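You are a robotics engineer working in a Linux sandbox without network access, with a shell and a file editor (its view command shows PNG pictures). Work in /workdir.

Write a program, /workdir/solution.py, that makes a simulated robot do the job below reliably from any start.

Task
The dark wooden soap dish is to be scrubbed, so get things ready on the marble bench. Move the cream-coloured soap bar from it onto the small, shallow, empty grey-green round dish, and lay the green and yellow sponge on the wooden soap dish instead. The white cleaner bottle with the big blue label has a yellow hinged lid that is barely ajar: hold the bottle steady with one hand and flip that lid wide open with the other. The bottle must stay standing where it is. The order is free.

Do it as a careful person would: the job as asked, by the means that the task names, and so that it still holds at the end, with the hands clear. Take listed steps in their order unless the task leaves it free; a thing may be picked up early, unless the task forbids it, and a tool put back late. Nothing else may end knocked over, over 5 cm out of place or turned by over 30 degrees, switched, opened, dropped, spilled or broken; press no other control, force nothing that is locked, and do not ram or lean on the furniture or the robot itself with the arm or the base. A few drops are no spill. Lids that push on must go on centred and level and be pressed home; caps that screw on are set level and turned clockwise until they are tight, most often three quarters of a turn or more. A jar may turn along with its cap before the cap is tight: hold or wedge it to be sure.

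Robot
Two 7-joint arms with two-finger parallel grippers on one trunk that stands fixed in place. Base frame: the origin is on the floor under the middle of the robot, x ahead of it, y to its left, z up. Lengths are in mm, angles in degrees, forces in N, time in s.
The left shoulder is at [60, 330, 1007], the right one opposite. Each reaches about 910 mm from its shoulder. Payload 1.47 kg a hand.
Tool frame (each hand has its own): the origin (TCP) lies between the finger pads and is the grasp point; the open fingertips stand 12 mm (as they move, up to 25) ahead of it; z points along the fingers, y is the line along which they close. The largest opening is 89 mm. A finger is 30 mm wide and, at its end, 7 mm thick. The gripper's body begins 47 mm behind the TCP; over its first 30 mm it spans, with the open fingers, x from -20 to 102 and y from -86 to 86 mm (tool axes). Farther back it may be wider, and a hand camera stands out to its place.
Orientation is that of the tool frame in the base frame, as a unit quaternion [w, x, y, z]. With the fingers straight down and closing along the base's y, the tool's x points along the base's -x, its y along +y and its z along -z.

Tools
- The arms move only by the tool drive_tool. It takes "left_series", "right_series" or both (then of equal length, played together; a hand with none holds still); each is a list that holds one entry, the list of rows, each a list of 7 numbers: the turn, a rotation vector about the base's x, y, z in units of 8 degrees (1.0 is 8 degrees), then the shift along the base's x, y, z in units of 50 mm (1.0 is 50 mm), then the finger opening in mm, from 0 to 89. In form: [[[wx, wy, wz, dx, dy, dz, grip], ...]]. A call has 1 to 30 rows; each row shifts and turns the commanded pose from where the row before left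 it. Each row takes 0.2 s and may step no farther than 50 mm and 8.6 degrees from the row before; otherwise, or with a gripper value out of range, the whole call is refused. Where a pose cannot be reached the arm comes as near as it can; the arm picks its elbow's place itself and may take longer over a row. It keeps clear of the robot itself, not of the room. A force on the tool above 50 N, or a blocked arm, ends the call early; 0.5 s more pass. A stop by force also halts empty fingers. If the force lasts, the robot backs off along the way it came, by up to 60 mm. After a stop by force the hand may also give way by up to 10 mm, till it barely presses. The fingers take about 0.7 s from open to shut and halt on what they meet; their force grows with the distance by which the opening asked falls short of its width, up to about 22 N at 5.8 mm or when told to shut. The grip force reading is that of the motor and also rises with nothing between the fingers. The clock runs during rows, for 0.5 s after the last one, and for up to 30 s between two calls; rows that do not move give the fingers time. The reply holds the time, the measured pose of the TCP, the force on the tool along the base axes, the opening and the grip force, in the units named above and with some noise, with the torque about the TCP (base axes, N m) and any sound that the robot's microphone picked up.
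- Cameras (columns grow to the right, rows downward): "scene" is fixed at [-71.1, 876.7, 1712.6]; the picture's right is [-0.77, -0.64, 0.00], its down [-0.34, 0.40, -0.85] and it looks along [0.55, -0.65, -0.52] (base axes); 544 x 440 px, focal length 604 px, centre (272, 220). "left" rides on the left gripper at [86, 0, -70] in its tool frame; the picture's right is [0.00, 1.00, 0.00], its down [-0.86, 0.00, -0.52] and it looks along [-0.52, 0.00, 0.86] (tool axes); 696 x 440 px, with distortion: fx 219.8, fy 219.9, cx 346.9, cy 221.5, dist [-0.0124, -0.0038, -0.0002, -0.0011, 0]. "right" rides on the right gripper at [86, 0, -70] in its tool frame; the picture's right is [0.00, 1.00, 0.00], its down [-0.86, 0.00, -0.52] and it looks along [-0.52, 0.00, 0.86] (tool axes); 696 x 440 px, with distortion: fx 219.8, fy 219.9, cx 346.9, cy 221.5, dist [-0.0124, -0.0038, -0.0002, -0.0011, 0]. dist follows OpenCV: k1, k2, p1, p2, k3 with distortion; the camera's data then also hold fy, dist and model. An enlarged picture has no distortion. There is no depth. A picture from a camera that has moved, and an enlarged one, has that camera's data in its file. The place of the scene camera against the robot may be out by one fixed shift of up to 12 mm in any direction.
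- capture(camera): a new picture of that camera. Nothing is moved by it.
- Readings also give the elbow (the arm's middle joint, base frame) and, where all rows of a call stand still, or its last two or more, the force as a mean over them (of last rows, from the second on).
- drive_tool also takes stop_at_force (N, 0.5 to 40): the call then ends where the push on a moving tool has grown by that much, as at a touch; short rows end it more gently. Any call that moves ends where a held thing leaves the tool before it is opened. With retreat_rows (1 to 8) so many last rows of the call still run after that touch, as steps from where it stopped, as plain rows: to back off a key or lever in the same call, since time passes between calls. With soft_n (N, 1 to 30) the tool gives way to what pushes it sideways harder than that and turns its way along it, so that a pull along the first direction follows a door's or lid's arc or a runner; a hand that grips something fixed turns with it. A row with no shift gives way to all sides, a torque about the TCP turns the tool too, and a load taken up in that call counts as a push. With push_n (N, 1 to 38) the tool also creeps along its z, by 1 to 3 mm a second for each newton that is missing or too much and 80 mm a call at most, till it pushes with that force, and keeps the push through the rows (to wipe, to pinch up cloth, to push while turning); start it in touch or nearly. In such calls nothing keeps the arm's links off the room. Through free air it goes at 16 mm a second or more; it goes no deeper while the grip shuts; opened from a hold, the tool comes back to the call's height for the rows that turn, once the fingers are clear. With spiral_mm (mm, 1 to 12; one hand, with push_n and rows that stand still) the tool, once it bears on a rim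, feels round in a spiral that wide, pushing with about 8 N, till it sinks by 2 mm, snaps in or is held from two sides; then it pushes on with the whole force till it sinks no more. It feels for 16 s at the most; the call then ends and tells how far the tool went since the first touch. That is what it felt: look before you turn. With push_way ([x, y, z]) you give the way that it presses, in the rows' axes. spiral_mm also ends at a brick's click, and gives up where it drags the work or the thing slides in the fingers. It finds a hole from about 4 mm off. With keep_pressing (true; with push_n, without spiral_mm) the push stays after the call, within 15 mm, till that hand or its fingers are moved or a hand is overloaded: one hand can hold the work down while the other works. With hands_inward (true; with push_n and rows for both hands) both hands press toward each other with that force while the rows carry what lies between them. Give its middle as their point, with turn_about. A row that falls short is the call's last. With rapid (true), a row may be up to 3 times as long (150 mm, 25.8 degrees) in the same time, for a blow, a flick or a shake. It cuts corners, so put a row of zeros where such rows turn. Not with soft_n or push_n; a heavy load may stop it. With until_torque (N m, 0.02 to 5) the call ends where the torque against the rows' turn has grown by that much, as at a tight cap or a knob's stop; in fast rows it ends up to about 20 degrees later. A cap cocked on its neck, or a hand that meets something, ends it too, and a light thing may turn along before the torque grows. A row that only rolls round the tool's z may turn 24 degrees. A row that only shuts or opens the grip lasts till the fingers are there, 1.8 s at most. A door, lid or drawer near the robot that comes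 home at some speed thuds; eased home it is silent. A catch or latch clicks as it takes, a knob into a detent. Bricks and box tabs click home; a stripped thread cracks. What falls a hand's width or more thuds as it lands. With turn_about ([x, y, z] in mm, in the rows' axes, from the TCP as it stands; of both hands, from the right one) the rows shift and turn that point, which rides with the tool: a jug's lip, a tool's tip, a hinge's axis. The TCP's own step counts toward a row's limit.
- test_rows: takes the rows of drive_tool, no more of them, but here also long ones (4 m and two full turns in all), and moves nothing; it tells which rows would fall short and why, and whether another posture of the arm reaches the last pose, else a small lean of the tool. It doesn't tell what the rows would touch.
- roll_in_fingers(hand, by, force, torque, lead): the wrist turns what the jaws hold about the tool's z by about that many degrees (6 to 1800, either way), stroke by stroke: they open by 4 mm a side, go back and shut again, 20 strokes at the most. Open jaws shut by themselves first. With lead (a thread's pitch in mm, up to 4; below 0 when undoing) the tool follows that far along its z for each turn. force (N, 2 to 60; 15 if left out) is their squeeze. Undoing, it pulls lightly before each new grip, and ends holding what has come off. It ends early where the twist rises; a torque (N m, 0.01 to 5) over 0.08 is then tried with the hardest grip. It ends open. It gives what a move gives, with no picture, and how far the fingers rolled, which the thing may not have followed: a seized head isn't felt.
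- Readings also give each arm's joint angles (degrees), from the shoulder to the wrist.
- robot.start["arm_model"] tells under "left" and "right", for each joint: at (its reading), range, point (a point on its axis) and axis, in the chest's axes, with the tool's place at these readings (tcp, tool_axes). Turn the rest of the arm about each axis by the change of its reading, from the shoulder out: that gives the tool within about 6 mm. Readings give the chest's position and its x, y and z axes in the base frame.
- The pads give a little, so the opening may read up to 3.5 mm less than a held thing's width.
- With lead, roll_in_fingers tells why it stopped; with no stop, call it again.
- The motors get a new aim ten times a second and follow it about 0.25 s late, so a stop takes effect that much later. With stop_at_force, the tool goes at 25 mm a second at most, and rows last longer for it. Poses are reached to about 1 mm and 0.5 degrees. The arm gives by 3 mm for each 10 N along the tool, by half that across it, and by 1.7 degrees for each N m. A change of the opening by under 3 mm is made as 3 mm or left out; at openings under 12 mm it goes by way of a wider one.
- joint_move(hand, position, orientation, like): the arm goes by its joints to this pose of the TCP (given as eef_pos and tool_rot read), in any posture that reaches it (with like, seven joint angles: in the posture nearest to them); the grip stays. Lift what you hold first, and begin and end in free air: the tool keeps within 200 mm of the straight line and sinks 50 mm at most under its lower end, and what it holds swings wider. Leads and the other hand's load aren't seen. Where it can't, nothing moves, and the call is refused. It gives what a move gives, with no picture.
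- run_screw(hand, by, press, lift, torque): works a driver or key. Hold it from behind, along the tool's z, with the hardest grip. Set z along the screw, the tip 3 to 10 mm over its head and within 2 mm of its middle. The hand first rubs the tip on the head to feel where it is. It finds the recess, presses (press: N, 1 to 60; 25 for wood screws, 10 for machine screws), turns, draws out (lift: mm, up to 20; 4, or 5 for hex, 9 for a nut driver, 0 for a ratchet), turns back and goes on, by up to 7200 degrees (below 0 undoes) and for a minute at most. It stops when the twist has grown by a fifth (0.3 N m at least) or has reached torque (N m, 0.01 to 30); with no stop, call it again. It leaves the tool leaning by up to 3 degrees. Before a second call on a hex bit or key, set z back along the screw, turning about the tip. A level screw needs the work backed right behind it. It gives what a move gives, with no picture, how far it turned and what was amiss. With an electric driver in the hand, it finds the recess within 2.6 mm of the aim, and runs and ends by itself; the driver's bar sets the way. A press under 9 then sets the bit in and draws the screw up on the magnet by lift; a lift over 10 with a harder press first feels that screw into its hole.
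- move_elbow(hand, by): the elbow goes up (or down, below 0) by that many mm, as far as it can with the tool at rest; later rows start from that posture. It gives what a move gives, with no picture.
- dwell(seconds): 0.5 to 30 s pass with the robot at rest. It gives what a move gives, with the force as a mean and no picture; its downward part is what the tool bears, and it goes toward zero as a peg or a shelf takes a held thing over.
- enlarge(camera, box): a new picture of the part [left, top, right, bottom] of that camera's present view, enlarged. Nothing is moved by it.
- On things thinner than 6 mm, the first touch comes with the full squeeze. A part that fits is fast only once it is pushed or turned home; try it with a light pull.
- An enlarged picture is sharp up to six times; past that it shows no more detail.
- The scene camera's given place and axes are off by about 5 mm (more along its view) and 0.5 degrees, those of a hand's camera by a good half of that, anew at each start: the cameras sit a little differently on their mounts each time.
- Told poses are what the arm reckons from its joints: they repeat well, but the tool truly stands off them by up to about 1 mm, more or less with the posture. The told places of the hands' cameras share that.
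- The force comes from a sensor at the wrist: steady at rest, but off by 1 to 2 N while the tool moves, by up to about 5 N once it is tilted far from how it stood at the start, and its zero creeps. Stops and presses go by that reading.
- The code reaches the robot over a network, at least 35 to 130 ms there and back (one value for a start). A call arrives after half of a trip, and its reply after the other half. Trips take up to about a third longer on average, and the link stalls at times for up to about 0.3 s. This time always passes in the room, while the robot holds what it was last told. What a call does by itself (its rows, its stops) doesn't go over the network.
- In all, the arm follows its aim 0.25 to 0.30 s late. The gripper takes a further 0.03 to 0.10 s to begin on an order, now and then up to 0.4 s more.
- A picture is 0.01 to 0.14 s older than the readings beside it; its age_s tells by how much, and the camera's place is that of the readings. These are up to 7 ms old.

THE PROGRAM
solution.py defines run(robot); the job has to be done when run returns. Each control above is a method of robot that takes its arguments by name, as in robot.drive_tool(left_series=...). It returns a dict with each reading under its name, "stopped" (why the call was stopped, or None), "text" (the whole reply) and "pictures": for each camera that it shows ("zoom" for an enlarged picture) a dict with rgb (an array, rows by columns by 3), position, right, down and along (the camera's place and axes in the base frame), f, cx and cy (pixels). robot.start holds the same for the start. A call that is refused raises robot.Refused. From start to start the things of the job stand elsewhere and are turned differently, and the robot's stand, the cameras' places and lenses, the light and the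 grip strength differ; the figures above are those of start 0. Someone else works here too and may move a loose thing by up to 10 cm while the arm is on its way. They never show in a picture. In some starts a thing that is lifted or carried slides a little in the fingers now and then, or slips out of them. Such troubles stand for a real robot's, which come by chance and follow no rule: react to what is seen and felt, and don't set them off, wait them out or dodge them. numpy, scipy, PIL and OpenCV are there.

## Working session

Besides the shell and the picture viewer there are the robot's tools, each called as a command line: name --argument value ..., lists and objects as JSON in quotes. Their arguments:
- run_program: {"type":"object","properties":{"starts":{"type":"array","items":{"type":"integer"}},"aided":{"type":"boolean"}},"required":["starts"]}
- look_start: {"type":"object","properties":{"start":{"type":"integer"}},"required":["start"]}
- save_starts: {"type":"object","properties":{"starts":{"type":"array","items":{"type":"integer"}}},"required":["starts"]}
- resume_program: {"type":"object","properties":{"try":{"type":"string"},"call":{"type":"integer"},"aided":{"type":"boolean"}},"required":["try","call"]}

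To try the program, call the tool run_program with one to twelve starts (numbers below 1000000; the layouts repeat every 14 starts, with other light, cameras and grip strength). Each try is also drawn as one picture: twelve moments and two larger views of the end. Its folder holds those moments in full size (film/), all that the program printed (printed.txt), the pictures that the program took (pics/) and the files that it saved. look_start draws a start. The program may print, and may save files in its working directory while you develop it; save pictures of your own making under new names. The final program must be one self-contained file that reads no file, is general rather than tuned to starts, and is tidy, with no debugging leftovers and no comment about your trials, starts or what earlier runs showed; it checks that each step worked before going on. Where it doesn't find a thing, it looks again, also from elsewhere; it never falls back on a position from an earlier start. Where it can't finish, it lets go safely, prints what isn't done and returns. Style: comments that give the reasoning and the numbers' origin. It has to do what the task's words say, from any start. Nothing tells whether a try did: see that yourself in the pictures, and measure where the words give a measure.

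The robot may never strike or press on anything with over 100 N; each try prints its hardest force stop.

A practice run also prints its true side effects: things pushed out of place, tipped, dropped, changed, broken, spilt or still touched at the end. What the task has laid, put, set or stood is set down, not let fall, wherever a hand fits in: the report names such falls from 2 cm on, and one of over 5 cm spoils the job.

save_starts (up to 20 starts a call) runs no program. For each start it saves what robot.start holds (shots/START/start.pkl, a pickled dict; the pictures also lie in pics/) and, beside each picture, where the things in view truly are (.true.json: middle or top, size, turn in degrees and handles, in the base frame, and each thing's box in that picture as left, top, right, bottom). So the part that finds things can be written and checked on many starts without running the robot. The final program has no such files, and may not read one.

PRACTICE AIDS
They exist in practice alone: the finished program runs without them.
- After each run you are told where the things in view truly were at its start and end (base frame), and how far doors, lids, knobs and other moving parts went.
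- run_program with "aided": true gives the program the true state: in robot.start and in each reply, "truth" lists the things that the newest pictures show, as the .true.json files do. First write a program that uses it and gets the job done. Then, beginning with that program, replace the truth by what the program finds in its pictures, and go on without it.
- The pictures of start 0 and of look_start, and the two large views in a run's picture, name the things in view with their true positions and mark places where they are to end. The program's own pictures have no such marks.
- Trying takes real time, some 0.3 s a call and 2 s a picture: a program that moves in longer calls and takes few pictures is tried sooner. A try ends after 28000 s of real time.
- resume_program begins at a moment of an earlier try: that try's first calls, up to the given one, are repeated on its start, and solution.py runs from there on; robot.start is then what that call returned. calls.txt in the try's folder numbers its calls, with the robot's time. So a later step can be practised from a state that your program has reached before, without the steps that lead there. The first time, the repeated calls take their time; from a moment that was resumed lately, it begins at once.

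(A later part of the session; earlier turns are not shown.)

```bash
cd /workdir && cat src/b_arm.py src/c_plan.py
```

```text
# ---------------------------------------------------------------- the robot's body

def fingertip(opening):
    """How far the fingertips stand ahead of the TCP: 25 shut, 20.5 at 60 mm, 12 wide open."""
    return 25 - 13 * (opening / OPEN) ** 2.7


def finger_balls(opening):
    """Balls (x, y, z, radius; tool frame) that cover the two finger plates."""
    return np.array([(x, side * (opening / 2 + 6), fingertip(opening) - back, 8)
                     for side in (-1, 1) for x in (-8, 8) for back in (7, 19, 31)])


def hand_balls(opening):
    """Balls that cover the rest of the hand, whose outline was taken with the other hand's camera."""
    tip = fingertip(opening)
    balls = [(0, side * (opening / 2 + out), tip - back, 13)                  # knuckles
             for side in (-1, 1) for out, back in ((13, 44), (24, 60), (30, 76))]
    balls += [(x, y, -57, 13) for x in (-14, 14) for y in (-38, -13, 13, 38)]   # palm
    balls += [(0, y, z, r) for y in (-22, 22) for z, r in ((-82, 32), (-118, 36))]
    balls += [(0, 0, -155, 43), (0, 0, -200, 46), (0, 0, -250, 52)]           # flange and last link
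    balls += [(-42, 0, -100, 30)]                                             # box under the body
    balls += [(90, 0, -81, 21), (62, 0, -102, 12)]                            # camera and its stalk
    return np.array(balls)


def load_balls(name):
    """Balls that cover the soap or the sponge, in its own frame."""
    length, width, height = SIZE[name]
    r = height / 2
    return np.array([(x * (length / 2 - r + 3), y * (width / 2 - r + 3), r, r)
                     for x in (-1, 0, 1) for y in (-1, 1)])


def placed(poses, balls):
    centres = carried(poses, balls[:, :3])
    return np.concatenate([centres, np.broadcast_to(balls[:, 3:], centres.shape[:-1] + (1,))], -1)


class Arm:
    """Kinematics of one arm, for many postures at once."""

    def __init__(self, start, hand):
        model = start["arm_model"][hand]
        origin, axes = np.array(start["chest position"]), np.array(start["chest axes"])
        self.side = SIDE[hand]
        self.zero = np.array(model["at"])
        self.points = np.array(model["point"]) @ axes + origin
        self.axes = np.array(model["axis"]) @ axes
        self.axes /= np.linalg.norm(self.axes, axis=1, keepdims=True)
        self.tool = pose(np.array(model["tcp"]) @ axes + origin,
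                         Rotation.from_matrix((np.array(model["tool_axes"]) @ axes).T).as_matrix())
        # Stay 6 degrees off the stops, short of a straight elbow (joint 4 at 23), and with the
        # wrist (joint 6) bent so little that the camera cannot meet the forearm.
        self.low, self.high = np.array(model["range"]).T + [[6], [-6]]
        self.low[3], self.high[3], self.high[5] = 40, 160, 105

    def chain(self, q):
        """Tool poses, and a point and the direction of each joint's axis."""
        angle = np.radians(q - self.zero)[..., None, None]
        rotation, shift = np.broadcast_to(np.eye(3), q.shape[:-1] + (3, 3)), 0
        points, axes = [], []
        for i in range(7):
            points.append(rotation @ self.points[i] + shift)
            axes.append(rotation @ self.axes[i])
            k, a = np.cross(np.eye(3), self.axes[i]), angle[..., i, :, :]
            rotation = rotation @ (np.eye(3) + np.sin(a) * k + (1 - np.cos(a)) * (k @ k))
            shift = points[i] - rotation @ self.points[i]
        return pose(shift, rotation) @ self.tool, np.stack(points, -2), np.stack(axes, -2)

    def solve(self, goals, q, steps, free=np.ones(7)):
        """Least-change steps toward the goals, which is how drive_tool moves the joints too."""
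        lever = 200.0                # a radian of turn weighs as much as this many mm
        for _ in range(steps):
            tool, points, axes = self.chain(q)
            twist = np.cross(tool[:, :3, :3], goals[..., :3, :3], axis=-2).sum(-1) / 2
            miss = np.concatenate([goals[..., :3, 3] - tool[:, :3, 3], lever * twist], -1)
            rates = np.concatenate([np.cross(axes, tool[:, None, :3, 3] - points), lever * axes], -1)
            rates = rates * free[:, None]
            change = np.degrees(rates @ np.linalg.solve(
                rates.transpose(0, 2, 1) @ rates + 100 * np.eye(6), miss[..., None]))[..., 0]
            q = q + change * 30 / np.maximum(30, np.abs(change).max(1, keepdims=True))
        facing = (tool[:, :3, :3] * goals[..., :3, :3]).sum((-1, -2)) > 2.9
        return q, facing & (np.linalg.norm(miss, axis=1) < 2)

    def allowed(self, q):
        return ((q >= self.low) & (q <= self.high)).all(-1)

    def postures(self, goals):
        """Elbow-up postures for the goals: the wrist bent either way, the elbow swung or not.

        Returns the index of the goal and the joint angles of each posture found.
        """
        index, swing, bend = combinations(np.arange(len(goals)), (-35, 0, 35), (-1, 1))
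        goals = goals[index]
        wrist = backed(goals, 250)[:, :2, 3] - self.points[0, :2]
        q = np.zeros((len(index), 7))
        q[:, 0] = -self.side * np.degrees(np.arctan2(wrist[:, 1], wrist[:, 0])) - swing
        q[:, 1:4] = vector(15, swing, 100)
        # Seed the wrist with the z-y-z angles from the straight wrist to the goal.
        straight = self.chain(q)[0][:, :3, :3]
        r = straight.transpose(0, 2, 1) @ goals[:, :3, :3]
        q[:, 4] = -self.side * np.degrees(np.arctan2(-bend * r[:, 1, 2], -bend * r[:, 0, 2]))
        q[:, 5] = bend * np.degrees(np.arccos(np.clip(r[:, 2, 2], -1, 1)))
        q[:, 6] = -self.side * np.degrees(np.arctan2(-bend * r[:, 2, 1], bend * r[:, 2, 0]))
        q, reached = self.solve(goals, q, 14, free=np.array([1, 1, 0, 1, 1, 1, 1]))
        q[:, [4, 6]] = wrap(q[:, [4, 6]])
        good = reached & self.allowed(q)
        return index[good], q[good]

    def balls(self, q, opening):
        """Balls that cover the arm and hand, and those of the fingers apart."""
        tool, points, _ = self.chain(q)
        shoulder, elbow, wrist = points[..., 0, :], points[..., 3, :], points[..., 5, :]
        centres = [(shoulder + elbow) / 2] + [elbow + s * (wrist - elbow) for s in np.linspace(0, 1, 7)]
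        centres = np.stack(centres, -2)
        radii = np.array([70, 80, 70, 62, 58, 58, 60, 64.0])[:, None]
        links = np.concatenate([centres, np.broadcast_to(radii, centres.shape[:-1] + (1,))], -1)
        return np.concatenate([links, placed(tool, hand_balls(opening))], -2), placed(tool, finger_balls(opening))


# ---------------------------------------------------------------- planning

def box_gap(balls, frame, centre, size):
    """The least distance from the balls (last axis but one) to a box given in frame."""
    local = (balls[..., :3] - frame[:3, 3]) @ frame[:3, :3] - centre
    outside = np.maximum(np.abs(local) - np.array(size) / 2, 0)
    return (np.sqrt((outside * outside).sum(-1)) - balls[..., 3]).min(-1)


def ball_gap(balls, others):
    a, b = balls[..., :3].astype(np.float32), others[:, :3].astype(np.float32)
    squares = (a * a).sum(-1)[..., None] + (b * b).sum(-1) - 2 * a @ b.T
    return ((np.sqrt(np.maximum(squares, 0)) - others[:, 3].astype(np.float32)).min(-1) - balls[..., 3]).min(-1)


def boxes(thing):
    """Boxes (name, centre, size; in the thing's frame) that hold it."""
    length, width, height = SIZE[thing.name]
    if thing.name != "bottle":
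        return [(thing.name, (0, 0, height / 2), (length, width, height))]
    # The bottle narrows to its neck from 150 mm up. A raised lid stands up to 45 mm over
    # the hinge and, wide open, reaches 42 mm behind it.
    back, top = (25, 230) if thing.lid < 30 else (62, 235 if thing.lid > 130 else 252)
    return [("bottle", (0, 0, 82), (length, width, 164)), ("bottle", (0, 0, 172), (42, 56, 16)),
            ("neck", (0, 0, 192), (40, 40, 26)),
            ("lid", ((25 - back) / 2, 0, (195 + top) / 2), (25 + back, 42, top - 195))]


@dataclass
class Leg:
    """A stretch of a planned motion, for many candidates at once."""
    poses: np.ndarray                # steps x candidates x 4 x 4
    opening: float
    touches: tuple = ()              # what the fingers and the load may come close to
    load: np.ndarray = None          # candidates x balls x 4, in the tool frame


@dataclass
class Room:
    """What an arm has to keep clear of: the bench, the things, the clutter and the other arm."""
    things: dict
    clutter: object
    other_arm: np.ndarray = None     # its balls
    ignored: tuple = ()

    # The gap that must be kept, and the gap from which on nothing more is gained. The tall
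    # bottle would topple, so it gets more room than the flat things.
    GAPS = {"bottle": (7, 45), "lid": (9, 45), "arm": (20, 70), "clutter": (-15, 35)}
    FLAT = (3, 22)

    def gaps(self, balls, skip=()):
        if "bench" not in skip:
            yield "bench", (balls[..., 2] - balls[..., 3]).min(-1) - BENCH_Z
        for thing in self.things.values():
            for name, centre, size in boxes(thing):
                if name not in skip + self.ignored:
                    yield name, box_gap(balls, thing.pose, centre, size)
        if self.clutter is not None:
            yield "clutter", self.clutter.gap(balls)
        if self.other_arm is not None:
            yield "arm", ball_gap(balls, self.other_arm)

    def crowding(self, arm, q, opening, touches=(), load=None):
        """Per obstacle, how much too near the arm comes: 0 with room to spare, 1 at the limit."""
        body, fingers = arm.balls(q, opening)
        if load is not None:
            tool = arm.chain(q)[0]
            fingers = np.concatenate(
                [fingers, np.concatenate([carried(tool, load[..., :3]), load[..., 3:]], -1)], -2)
        out = {}
        for name, gap in [*self.gaps(body), *self.gaps(fingers, touches)]:
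            least, ample = self.GAPS.get(name, self.FLAT)
            out[name] = np.maximum(out.get(name, 0), (ample - gap) / (ample - least))
        return out

    def rate(self, arm, index, q, legs):
        """Follow candidates (index) through the legs from postures q.

        Returns the rows of q that get through, their costs and their last postures.
        """
        rows, cost, worst = np.arange(len(q)), np.zeros(len(q)), {}
        for leg in legs:
            for goals in leg.poses:
                if not len(rows):
                    return rows, cost[rows], q
                before = q
                q, good = arm.solve(goals[index[rows]], q, 4)
                step = np.abs(q - before).max(1)
                good &= arm.allowed(q) & (step < 45)       # a larger step is a wrist flipping over
                # A stretched elbow and a straight wrist both make the arm's answer uncertain.
                near = {"stretch": (60 - q[:, 3]) / 25, "straight": (22 - np.abs(q[:, 5])) / 22}
                near.update(self.crowding(arm, q, leg.opening, leg.touches,
                                          None if leg.load is None else leg.load[index[rows]]))
                for name, value in near.items():
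                    seen = worst.setdefault(name, np.zeros(len(cost)))
                    seen[rows] = np.maximum(seen[rows], value)
                    good &= value <= 1
                cost[rows] += step / 400
                rows, q = rows[good], q[good]
        for name, seen in worst.items():
            cost += (3 if name in self.GAPS else 1) * seen ** 2
        return rows, cost[rows], q


@dataclass
class Plan:
    hand: str
    cost: float
    posture: np.ndarray              # the joint angles in which to begin
    grasp: np.ndarray = None         # the tool's pose in the thing's frame
    way: np.ndarray = None           # the tool poses through which a load is carried
    goal: Thing = None


STAND_OFF = 110.0                    # a hand looks at its work from this far back along the fingers
SQUEEZE = {"soap": 55.0, "sponge": 45.0}


def grasps(name):
    """Grasps across the width, leaning along the length by up to 50 degrees for more reach."""
    azimuth, lean, roll = combinations((0, 180), np.arange(0, 51, 10), (0, 180))
    # The fingers' lowest corner stays 9 mm over the underside, and so 4 mm over the tray's rim.
    sunk = fingertip(SQUEEZE[name] if name == "sponge" else SIZE[name][1])
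    height = 9 + sunk * np.cos(np.radians(lean)) + 15.5 * np.sin(np.radians(lean))
    return pose(vector(0, 0, height), aim(azimuth, 90 - lean, roll)), lean / 100


def carry_ways(rng, thing, goal, count):
    """Random ways for the thing to the goal: lifted, over two points, and above the goal.

    What slips from a low hand lands softly where it was, so height costs, and so does
    coming near the bench's edge. Returns poses (4 x count), the goal's yaws and the costs.
    """
    if np.isnan(goal.yaw):
        turn = rng.uniform(-180, 180, count)
    else:
        turn = wrap(goal.yaw - thing.yaw, 180) + 180 * rng.choice([-1, 0, 0, 1], count)
    low = max(thing.z + 25, goal.z + 25, BENCH_Z + 30)
    height = low + rng.choice([0, 0, 0, 0, 25, 90, 230], count)
    start, end = np.array([thing.x, thing.y]), np.array([goal.x, goal.y])
    spread = rng.choice([0, 0.1, 0.25], count)[:, None] * (thing.distance(goal) + 100)
    detour = rng.normal(size=(count, 2)) * spread
    poses, least_x = [], min(thing.x, goal.x)
    for share, z in ((0, low), (1 / 3, height), (2 / 3, height), (1, low)):
        xy, yaw = np.tile(start + share * (end - start), (count, 1)), thing.yaw + share * turn
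        if 0 < share < 1:
            xy += detour + rng.normal(size=(count, 2)) * spread / 2
            yaw += rng.normal(size=count) * spread[:, 0] / 5
        least_x = np.minimum(least_x, xy[:, 0])
        poses.append(pose(vector(xy[:, 0], xy[:, 1], z), about("z", yaw)))
    poses = np.array(poses)
    length = np.linalg.norm(np.diff(poses[..., :3, 3], axis=0), axis=-1).sum(0)
    cost = length / 500 + (height - low) / 40 + (np.maximum(0, BENCH_FRONT + 55 - least_x) / 22) ** 2
    return poses, thing.yaw + turn, cost


def plan_carry(room, arm, thing, goal, grasp, postures, base_cost, count):
    """The best way to carry the thing, held in one of the grasps, and set it down at the goal.

    Returns the cost, the number of the grasp, the tool's way and the goal, or None.
    """
    rng = np.random.default_rng(0)
    pick = rng.integers(len(postures), size=count)
    way, yaw, cost = carry_ways(rng, thing, goal, count)
    way = way @ grasp[pick]
    down = pose([goal.x, goal.y, goal.z], about("z", yaw)) @ grasp[pick]
    load = placed(np.linalg.inv(grasp[pick]), load_balls(thing.name))
    steps = int(np.clip(thing.distance(goal) / 130 + 2, 3, 6))
    held, close = SQUEEZE[thing.name], (thing.name, "bench", "tray", "dish")
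    legs = [Leg(way[:1], held, close, load)]
    legs += [Leg(between(a, b, steps), held, (thing.name,), load) for a, b in zip(way, way[1:])]
    legs += [Leg(down[None], held, close, load), Leg(between(down, backed(down, 80), 2), OPEN, close)]
    others = replace(room, ignored=(thing.name,))
    rows, rated, _ = others.rate(arm, np.arange(count), postures[pick], legs)
    if not len(rows):
        return None
    total = rated + cost[rows] + base_cost[pick[rows]]
    best = rows[total.argmin()]
    return total.min(), pick[best], way[:, best], replace(goal, yaw=yaw[best])


def plan_move(room, arm, hand, thing, goal, count=1500):
    """Choose grasp, posture and way together, since the grasp decides how far the arm reaches."""
    grasp, cost = grasps(thing.name)
    at = thing.pose @ grasp
    index, first = arm.postures(backed(at, STAND_OFF))
    legs = [Leg(between(backed(at, STAND_OFF), at, 3), OPEN, (thing.name, "bench", "tray", "dish"))]
    rows, rated, q = room.rate(arm, index, first, legs)
    if not len(rows):
        return None
    index, first = index[rows], first[rows]
    found = plan_carry(room, arm, thing, goal, grasp[index], q, rated + cost[index], count)
    if found is None:
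        return None
    total, row, way, goal = found
    return Plan(hand, total, first[row], grasp[index[row]], way, goal)


def resting_places(room, thing, goal):
    """Bare spots where the thing could change hands, those with the least detour first."""
    rng = np.random.default_rng(0)
    x = rng.uniform(BENCH_FRONT + 60, BENCH_FRONT + 290, 400)
    y = rng.uniform(min(thing.y, goal.y) - 100, max(thing.y, goal.y) + 60, 400)
    yaw = rng.uniform(-90, 90, 400)
    balls = placed(pose(vector(x, y, BENCH_Z), about("z", yaw)), load_balls(thing.name))
    gap = np.min([gap for _, gap in room.gaps(balls, (thing.name, "bench"))], 0)
    detour = np.hypot(x - thing.x, y - thing.y) + np.hypot(x - goal.x, y - goal.y)
    # Both arms reach best near the middle.
    order = np.argsort(detour + 0.5 * np.abs(y) + rng.uniform(0, 150, 400))
    return [Thing(thing.name, x[i], y[i], BENCH_Z, yaw[i]) for i in order if gap[i] > 25]


def plan_delivery(rooms, arms, thing, goal):
    """The next move toward the goal: straight there, or to a spot where a hand can take it on."""
    def best_move(start, end, count):
        plans = [plan_move(replace(rooms[hand], things={**rooms[hand].things, thing.name: start}),
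                           arms[hand], hand, start, end, count) for hand in HANDS]
        return min(filter(None, plans), key=lambda plan: plan.cost, default=None)

    best = best_move(thing, goal, 3000)
    least = best.cost if best else np.inf
    relay = 1.5                      # the cost of setting down and picking up once more
    for spot in resting_places(replace(rooms["left"], other_arm=None), thing, goal)[:40]:
        if least < 4.5:
            break
        second = best_move(spot, goal, 500)
        if second and second.cost + relay + 0.7 < least:
            first = best_move(thing, spot, 500)
            if first and first.cost + relay + second.cost < least:
                best, least = first, first.cost + relay + second.cost
    return best


HOLD_STAND_OFF = 115.0


def holds():
    """Grasps on the bottle's straight part, across its thickness or, less gladly, its width."""
    azimuth, pitch, roll, height = combinations((0, 90, 180, 270), (0, 15, 30), (0, 180), (90, 125))
    wide = azimuth % 180 == 0
    # Across the thickness the TCP stops short of the middle, to keep the palm off the bottle.
    short = np.where(wide, 0, 12) + pitch / 2
    tool = pose(vector(0, 0, height), aim(azimuth, pitch, roll))
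    return pose(about("z", azimuth) @ vector(-short, 0, 0)[..., None] @ [1]) @ tool, 2.5 * wide + pitch / 60


def hinge(bottle):
    """The hinge's frame: x toward the shut lid's tab, y along the hinge, z up."""
    return bottle.pose @ pose([-CAP_RADIUS, 0, HINGE_HEIGHT])


def flips():
    """Ways to use one finger of the open hand as a spatula under the lid.

    Its pad faces up and 30 degrees toward the hinge, and an edge of it, the nose, goes into
    the gap: the tip when the hand comes from the front, a long edge when it comes from the
    side. Coming from the front the finger has to slope down, to pass over the cap later.
    Returns the tool poses with the nose at the hinge, and their costs.
    """
    side, extra, finger = combinations(np.arange(-120, 121, 15), (-12, 0, 10), (-1, 1))
    pitch = np.maximum(0, 32 * np.cos(np.radians(side)) + extra)
    z = aim(180 + side, pitch)[..., 2]
    normal = np.array([-0.5, 0, 0.866])
    normal = normal - z * (z @ normal)[:, None]
    y = -finger[:, None] * normal / np.linalg.norm(normal, axis=1, keepdims=True)
    rotation = np.stack([np.cross(y, z), y, z], -1)
    inward = -rotation[:, 0, [0, 2]] / np.linalg.norm(rotation[:, 0, [0, 2]], axis=1, keepdims=True)
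    nose = vector(15.5 * np.clip(inward[:, 0] / 0.7, -1, 1), finger * OPEN / 2,
                  fingertip(OPEN) - 8 * np.clip(1 - inward[:, 1] / 0.7, 0, 1))
    return pose(rotation=rotation) @ pose(-nose), np.maximum(0, np.abs(side) - 60) / 40 + np.abs(extra) / 30


def nose_at(bottle, flip, radius, angle):
    """The tool poses that put the nose at this radius and angle about the hinge."""
    angle = np.radians(angle)
    return hinge(bottle) @ pose(vector(radius * np.cos(angle), 0, radius * np.sin(angle))) @ flip


def flip_ready(bottle, flip):
    """Where the flipping hand waits and looks: in front of the gap and well back from it."""
    return backed(nose_at(bottle, flip, 58, 9), 60)


def rate_flips(room, arm, bottle, flip, index, q):
    sweep = np.array([nose_at(bottle, flip, r, a) for r, a in ((58, 9), (34, 16), (31, 60), (31, 100), (31, 145))])
    away = raised(sweep[-1], 45)
    legs = [Leg(np.array([*sweep, away, backed(away, 70)]), OPEN, ("neck",))]
    return replace(room, ignored=("lid",)).rate(arm, index, q, legs)


def plan_flip(room, arms, bottle):
    """The best pair of a hold for one hand and a flip for the other, or None."""
    (hold, hold_cost), (flip, flip_cost) = holds(), flips()
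    alone, best = replace(room, other_arm=None), None
    for holder in HANDS:
        flipper, at = OTHER[holder], bottle.pose @ hold
        index, first = arms[holder].postures(backed(at, HOLD_STAND_OFF))
        legs = [Leg(between(backed(at, HOLD_STAND_OFF), at, 3), OPEN, ("bottle",))]
        rows, rated, held = alone.rate(arms[holder], index, first, legs)
        rated = rated + hold_cost[index[rows]]
        which, ready = arms[flipper].postures(flip_ready(bottle, flip))
        usable = rate_flips(alone, arms[flipper], bottle, flip, which, ready)[0]
        which, ready = which[usable], ready[usable]
        for k in np.argsort(rated)[:12]:
            both = replace(room, other_arm=np.concatenate(arms[holder].balls(held[k], 60)))
            ok, cost, _ = rate_flips(both, arms[flipper], bottle, flip, which, ready)
            cost = cost + flip_cost[which[ok]] + rated[k]
            if len(ok) and (best is None or cost.min() < best[0].cost):
                row = ok[cost.argmin()]
                best = (Plan(holder, cost.min(), first[rows[k]], hold[index[rows[k]]]),
                        Plan(flipper, cost.min(), ready[row], flip[which[row]]))
    return best


def plan_transit(room, arm, start, end, opening, attempt):
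    """A clear way in joint space, straight or over one random posture; None if there is none."""
    rng = np.random.default_rng(attempt)
    spread = rng.uniform(0.1, 1, (300, 1)) * [25, 30, 20, 25, 40, 40, 40]
    via = (start + end) / 2 + rng.normal(size=(300, 7)) * spread
    via[:, 1] = np.maximum(via[:, 1] - rng.uniform(0, 30, 300), -50)   # leaning back lifts the hand
    via[0] = (start + end) / 2
    via = np.clip(via, np.minimum(arm.low, start), np.maximum(arm.high, start))
    share = np.linspace(0, 1, 11)[1:, None, None]
    q = np.concatenate([start + share * (via - start), via + share * (end - via)])
    ends = room.crowding(arm, np.array([start, end]), opening)
    cost = (np.abs(via - start).max(1) + np.abs(end - via).max(1)) / 200
    cost[0] -= 0.15 if attempt == 0 else -9
    for name, value in room.crowding(arm, q, opening).items():
        value = value.max(0).clip(0)
        given = max(ends[name].max(), 0)
        cost += np.where(value > max(0.8, given + 0.02), np.inf, 3 * np.maximum(value, given) ** 2)
    if not np.isfinite(cost.min()):
        return None
    return [start, end] if cost.argmin() == 0 else [start, via[cost.argmin()], end]
```

```bash
cd /workdir && cat src/d_see.py
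```

```text
# ---------------------------------------------------------------- seeing

def circle(count):
    angle = np.arange(count) * 2 * np.pi / count
    return np.stack([np.cos(angle), np.sin(angle)], -1)


def climb(score, best, step, levels):
    """Pattern search: the best of a grid of five values a parameter, then of one half as wide."""
    grid = np.array(combinations(*len(step) * [(0, -1, 1, -2, 2)])).T * step
    for level in range(levels):
        trials = best + grid / 2 ** level
        best = trials[score(trials, step[0] / 2 ** level).argmax()]
    return best


class View:
    """A picture of a hand's camera, which truly stands off its told place by shift (its own axes).

    Colours are kept as logarithms, so that their differences are the same under any exposure
    and colour cast, and as three tints: brightness, green over red and green over blue.
    """

    def __init__(self, picture, shift):
        rgb, self.f = picture["rgb"], picture["f"]
        self.centre = np.array([picture["cx"], picture["cy"]]) - 0.5
        if picture.get("dist") is not None:
            lens = np.array([[self.f, 0, self.centre[0]], [0, picture["fy"], self.centre[1]], [0, 0, 1]])
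            rgb = cv2.undistort(rgb, lens, np.array(picture["dist"]))
        self.axes = np.array([picture[axis] for axis in ("right", "down", "along")])
        self.origin = picture["position"] + shift @ self.axes
        colour = np.log(cv2.GaussianBlur(rgb.astype(np.float32), (0, 0), 0.8) + 8)
        self.tints = colour @ np.float32([[1 / 3, 1 / 3, 1 / 3], [-1, 1, 0], [0, 1, -1]]).T

    def depth(self, points):
        return (points - self.origin) @ self.axes[2]

    def project(self, points):
        local = (points - self.origin) @ self.axes.T
        return self.centre + self.f * local[..., :2] / np.maximum(local[..., 2:], 1)

    def sample(self, image, points):
        """The image's values at points (two or more axes of them); NaN outside the picture."""
        pixels = self.project(points).astype(np.float32).reshape(-1, points.shape[-2], 2)
        values = cv2.remap(image, pixels, None, cv2.INTER_LINEAR, borderValue=(np.nan,) * 3)
        return values.reshape(points.shape[:-1] + image.shape[2:])

    def rise(self, image, edges, outward, band):
        """How much higher the image is just inside the edges than just outside them."""
        band = max(band, 1.2 * self.depth(edges.reshape(-1, 3)[0]) / self.f)
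        return self.sample(image, edges - band * outward) - self.sample(image, edges + band * outward)

    def covered(self, things, balls):
        """The pixels that these things and balls take up."""
        mask = np.zeros(self.tints.shape[:2], np.uint8)
        corners = np.array(combinations(*3 * [(-0.5, 0.5)])).T
        shapes = [carried(thing.pose, centre + corners * np.add(size, 6))
                  for thing in things for _, centre, size in boxes(thing)]
        for ball in balls:
            ray = ball[:3] - self.origin
            side = np.cross(ray, self.axes[2] + 0.01)
            across = np.array([side, np.cross(ray, side)])
            shapes.append(ball[:3] + 1.1 * ball[3] * circle(12) @ (across / np.linalg.norm(across, axis=1)[:, None]))
        for points in shapes:
            points = points[self.depth(points) > 10]
            if len(points):
                cv2.fillConvexPoly(mask, cv2.convexHull(self.project(points).astype(np.int32)), 1)
        return mask > 0


@dataclass
class Look:
    """How a flat thing looks, as measured in pictures."""
    tints: tuple                     # of its top, against the marble's
    spread: tuple                    # by how much they may differ
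    mix: tuple                       # the mix of tints in which its outline is a step of about 1
    corner: float                    # the radius of its corners
    shows: tuple                     # from and to which height it has this colour and outline


LOOKS = {
    "soap": Look((0.26, -0.01, 0.04), (0.12, 0.05, 0.05), (5, 0, 3), 4, (3, 32)),
    "sponge": Look((-0.85, 0.5, 0.3), (0.4, 0.15, 0.15), (0, 4, 0), 8, (25, 32)),
    "tray": Look((-0.9, -0.07, -0.02), (0.3, 0.08, 0.08), (-2, 0, 0), 5, (1, 9)),
    "dish": Look((-0.23, 0.12, -0.02), (0.25, 0.05, 0.06), (0, 10, 0), 43.9, (20, 20)),
}


def outline(name):
    """Points round a flat thing and the outward directions at them."""
    half, corner = np.array(SIZE[name][:2]) / 2, LOOKS[name].corner
    ring = circle(96)
    ring = ring / np.abs(ring).max(1, keepdims=True) * half
    core = np.clip(ring, corner - half, half - corner)
    outward = (ring - core) / np.linalg.norm(ring - core, axis=1, keepdims=True)
    return vector(*(core + corner * outward).T, 0), vector(*outward.T, 0)


class FlatFit:
    """Fits a flat thing's outline (x, y, yaw) to what the views show of it."""

    def __init__(self, name, views, hidden):
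        self.name, self.views, self.look = name, views, LOOKS[name]
        self.images = [np.where(mask[..., None], np.nan, view.tints) for view, mask in zip(views, hidden)]

    def support(self, trials, z, band):
        """Per trial and stretch of the outline, how clear an edge lies there: up to 1, NaN if hidden.

        Half of it is for a step toward the thing's colour, half for a sharp step of any kind,
        which is what remains in a shadow. A mean along each stretch cancels the marble's veins.
        """
        frames = pose(vector(trials[:, 0], trials[:, 1], z), about("z", trials[:, 2]))
        points, outward = outline(self.name)
        points, outward = carried(frames, points), outward @ np.swapaxes(frames[:, :3, :3], 1, 2)
        out = []
        for view, image in zip(self.views, self.images):
            # A side that faces the camera ends at its lower edge, the others at the upper one.
            facing = ((view.origin - points) * outward).sum(-1) > 0
            rise = view.rise(image, points + vector(0, 0, np.where(facing, *self.look.shows)), outward, band)
            rise = rise.reshape(len(trials), -1, 4, 3).mean(2)
            step = np.tanh(np.maximum(rise @ self.look.mix, -0.3))
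            out.append((step + np.tanh(((rise * [10, 15, 15]) ** 2).sum(-1))) / 2)
        return np.concatenate(out, 1)

    def near(self, guess, reach, turn):
        """The best fit within reach and turn of the guess, its mean support, and the share in sight."""
        def score(trials, band):
            # A hidden stretch counts as a fair one, or fits would shun whatever hides the thing.
            return np.nan_to_num(self.support(trials, guess.z, band), nan=0.3).mean(1)

        shifts = np.arange(-reach, reach + 1, 6)
        yaws = [0] if self.name == "dish" else np.arange(-turn, turn + 1, 10)
        trials = [guess.x, guess.y, guess.yaw] + np.array(combinations(shifts, shifts, yaws)).T
        fits = np.array([climb(score, trial, [2, 2, 3 * (self.name != "dish")], 3)
                         for trial in trials[np.argsort(-score(trials, 4))[:6]]])
        best = fits[score(fits, 1).argmax()]
        support = self.support(best[None], guess.z, 1.5)
        seen = np.isfinite(support)
        return replace(guess, x=best[0], y=best[1], yaw=best[2]), np.nansum(support) / max(seen.sum(), 1), seen.mean()


def camera_shift(view, tool, opening):
    """How far a hand's camera is off its told place, from its fingers before the light marble."""
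    tip, pad, along = fingertip(opening), opening / 2, np.linspace(0, 1, 12)[:, None]
    edges, outward = [], []
    for side in (-1, 1):
        # The plate's edges that make its outline: ends, and the outward direction.
        for start, end, out in (((15.5, pad + 6.5, tip - 2), (15.5, pad + 6.5, tip - 10), (0, 1, 0)),
                                ((15.5, pad + 2, tip), (15.5, pad + 5.5, tip), (0.8, 0, 0.6)),
                                ((11, pad, tip), (-11, pad, tip), (0, -1, 0)),
                                ((-15.5, pad, tip - 5), (-15.5, pad, tip - 26), (0, -1, 0))):
            edges.append((start + along * np.subtract(end, start)) * [1, side, 1])
            outward.append(np.tile(np.multiply(out, [1, side, 1]), (12, 1)))
    edges, outward = carried(tool, np.concatenate(edges)), np.concatenate(outward) @ tool[:3, :3].T
    darkness = -view.tints[..., 0]

    def score(shifts, band):
        rise = view.rise(darkness, edges - (shifts @ view.axes)[:, None], outward, band)
        return np.nan_to_num(np.tanh(1.5 * np.maximum(rise, 0))).mean(1)

    shift = climb(score, np.zeros(3), [2.5, 2.5, 2.5], 5)
    # The plates' rounded edges bias this by a constant, measured on things at known places.
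    return shift + [0, 0.5, -2.4], score(shift[None], 1)[0]


def yellowness(view):
    """1 where the picture has the cap's yellow, pale with glare or not, else 0."""
    bright, green_red, green_blue = np.moveaxis(view.tints, -1, 0)
    deep = (green_blue > 0.65) & (green_red > -0.75) & (green_red < 0)
    pale = (green_blue > 0.28) & (green_red > -0.24) & (green_red < 0) & (bright > 4.9)
    yellow = ndimage.binary_propagation(deep, mask=deep | pale)
    return (yellow | ndimage.binary_fill_holes(yellow) & (bright > 5.1)).astype(np.float32)


def cap_parts(bottle):
    """Corner points of the cap's collar, of the lid and of the lid's tab, as fitted to pictures."""
    def disc(x, radius, low, high):
        return np.concatenate([vector(*(circle(20) * radius + [x, 0]).T, z) for z in (low, high)])

    lid = hinge(bottle) @ pose(rotation=about("y", -bottle.lid))
    return (carried(bottle.pose, disc(0, 19, 191, 204.5)), carried(lid, disc(CAP_RADIUS, 18.5, -2, 7.5)),
            carried(lid, np.array(combinations((38, 42.5), (-6, 6), (1, 4))).T))


def label_support(view, bottle, yaws):
    """For each yaw, how well the rims of the blue labels lie on steps from blue to white."""
    def on_body(face, y, z):         # the body's section is a superellipse
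        return vector(face * 23 * (1 - np.abs(y / 40) ** 2.8) ** (1 / 2.8), y, z)

    edges, outward, normals, share = [], [], [], np.linspace(0.04, 0.96, 24)
    for face, half, low, high in ((1, 37.5, 21, 134), (-1, 34, 26, 117)):
        across, up = half * (2 * share - 1), low + (high - low) * share
        for y, z, dy, dz in ((half, up, 1, 0), (-half, up, -1, 0), (across, high, 0, 1), (across, low, 0, -1)):
            edges.append(on_body(face, y, z))
            outward.append(on_body(face, y + dy, z + dz) - edges[-1])
            normals.append(np.abs(edges[-1]) ** 1.8 * np.sign(edges[-1]) / [23 ** 2.8, 40 ** 2.8, np.inf])
    turns = about("z", yaws)
    outward, normals = ((v / np.linalg.norm(v, axis=1)[:, None]) @ np.swapaxes(turns, 1, 2)
                        for v in (np.concatenate(outward), np.concatenate(normals)))
    edges = carried(pose([bottle.x, bottle.y, bottle.z], turns), np.concatenate(edges))
    rise = sum(view.rise(view.tints @ np.float32([0, 1, -1]), edges, outward, band) for band in (1.5, 3))
    facing = ((view.origin - edges) * normals).sum(-1) / np.linalg.norm(view.origin - edges, axis=-1)
    return np.nansum(np.tanh(1.5 * rise) * np.clip(facing / 0.2, 0, 1), 1)


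class CapFit:
    """Fits the silhouette of the bottle's cap and lid to the yellow in the views."""

    def __init__(self, guess, views, hidden):
        self.windows = []
        top = np.array([guess.x, guess.y, BENCH_Z + HINGE_HEIGHT])
        for view, mask in zip(views, hidden):
            # A window of 170 px at 1 mm each; 1 for yellow, -1 for anything else, 0 for unknown.
            scale = view.depth(top) / view.f
            corner = view.project(top) * scale - 85
            image = np.where(mask, 0, 2 * yellowness(view) - 1)
            image = cv2.warpAffine(image, np.c_[np.eye(2) * scale, -corner], (170, 170))
            self.windows.append((view, scale, corner, image))

    def silhouettes(self, bottle):
        parts = cap_parts(bottle)
        for view, scale, corner, image in self.windows:
            mask = np.zeros(image.shape, np.uint8)
            for points in parts:
                pixels = np.round((view.project(points) * scale - corner) * 16).astype(np.int32)
                cv2.fillConvexPoly(mask, cv2.convexHull(pixels), 1, shift=4)
            yield mask > 0, image

    def score(self, bottle):
        return sum(image[mask].sum() for mask, image in self.silhouettes(bottle))

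    def refine(self, bottle, steps, sizes):
        """Change one of the fields in steps at a time, for as long as the fit gains by it."""
        best = self.score(bottle)
        for size in sizes:
            before = None
            while best != before:
                before = best
                for field, step in steps.items():
                    for sign in (-1, 1):
                        trial = replace(bottle, **{field: getattr(bottle, field) + sign * size * step})
                        if 0 <= trial.lid <= LID_STOP + 5 and (score := self.score(trial)) > best:
                            bottle, best = trial, score
        return bottle

    def overlap(self, bottle):
        """Intersection over union of the silhouette and the yellow next to it, and the share in sight."""
        both = either = seen = whole = 0
        for mask, image in self.silhouettes(bottle):
            nearby = ndimage.binary_dilation(mask, iterations=15)
            both += (mask & (image > 0)).sum()
            either += (mask & (image < 0)).sum() + (nearby & (image > 0)).sum()
            seen, whole = seen + (mask & (image != 0)).sum(), whole + mask.sum()
        return both / max(either, 1), seen / max(whole, 1)

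    def anew(self, guess):
        """The best fit at any yaw and lid angle, given the middle of the yellow."""
        fits = []
        for yaw, lid in zip(*combinations(np.arange(0, 360, 30.0), (20.0, 85.0, 150.0))):
            # An open lid draws the yellow's middle back toward the hinge.
            ahead = about("z", yaw)[:2, 0] * 10 * (1 - np.cos(np.radians(lid)))
            start = replace(guess, x=guess.x + ahead[0], y=guess.y + ahead[1], yaw=yaw, lid=lid)
            fits.append(self.refine(start, {"x": 1, "y": 1}, (4, 2)))
        fits = [self.refine(fit, {"x": 1, "y": 1, "yaw": 4, "lid": 3}, (2, 1, 0.4))
                for fit in sorted(fits, key=self.score)[-5:]]
        return max(fits, key=self.score)


def fit_bottle(guess, views, hidden):
    """The bottle near the guess, and how well its cap fits."""
    cap = CapFit(guess, views, hidden)
    bottle = cap.anew(guess)
    if bottle.lid < 60:
        # A lid that is nearly shut looks much the same from all sides; the labels tell the yaw
        # better. Each view is centred on the cap by itself, which cancels its camera's error.
        yaws = bottle.yaw + np.arange(-40.0, 41)
        support = sum(label_support(view, CapFit(bottle, [view], [mask]).refine(bottle, {"x": 1, "y": 1}, (1, 0.4)), yaws)
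                      for view, mask in zip(views, hidden))
        yaw = yaws[ndimage.gaussian_filter1d(support, 2).argmax()]
        bottle = cap.refine(replace(bottle, yaw=yaw), {"x": 1, "y": 1, "lid": 3}, (1, 0.4))
    return bottle, cap.overlap(bottle)[0]
```

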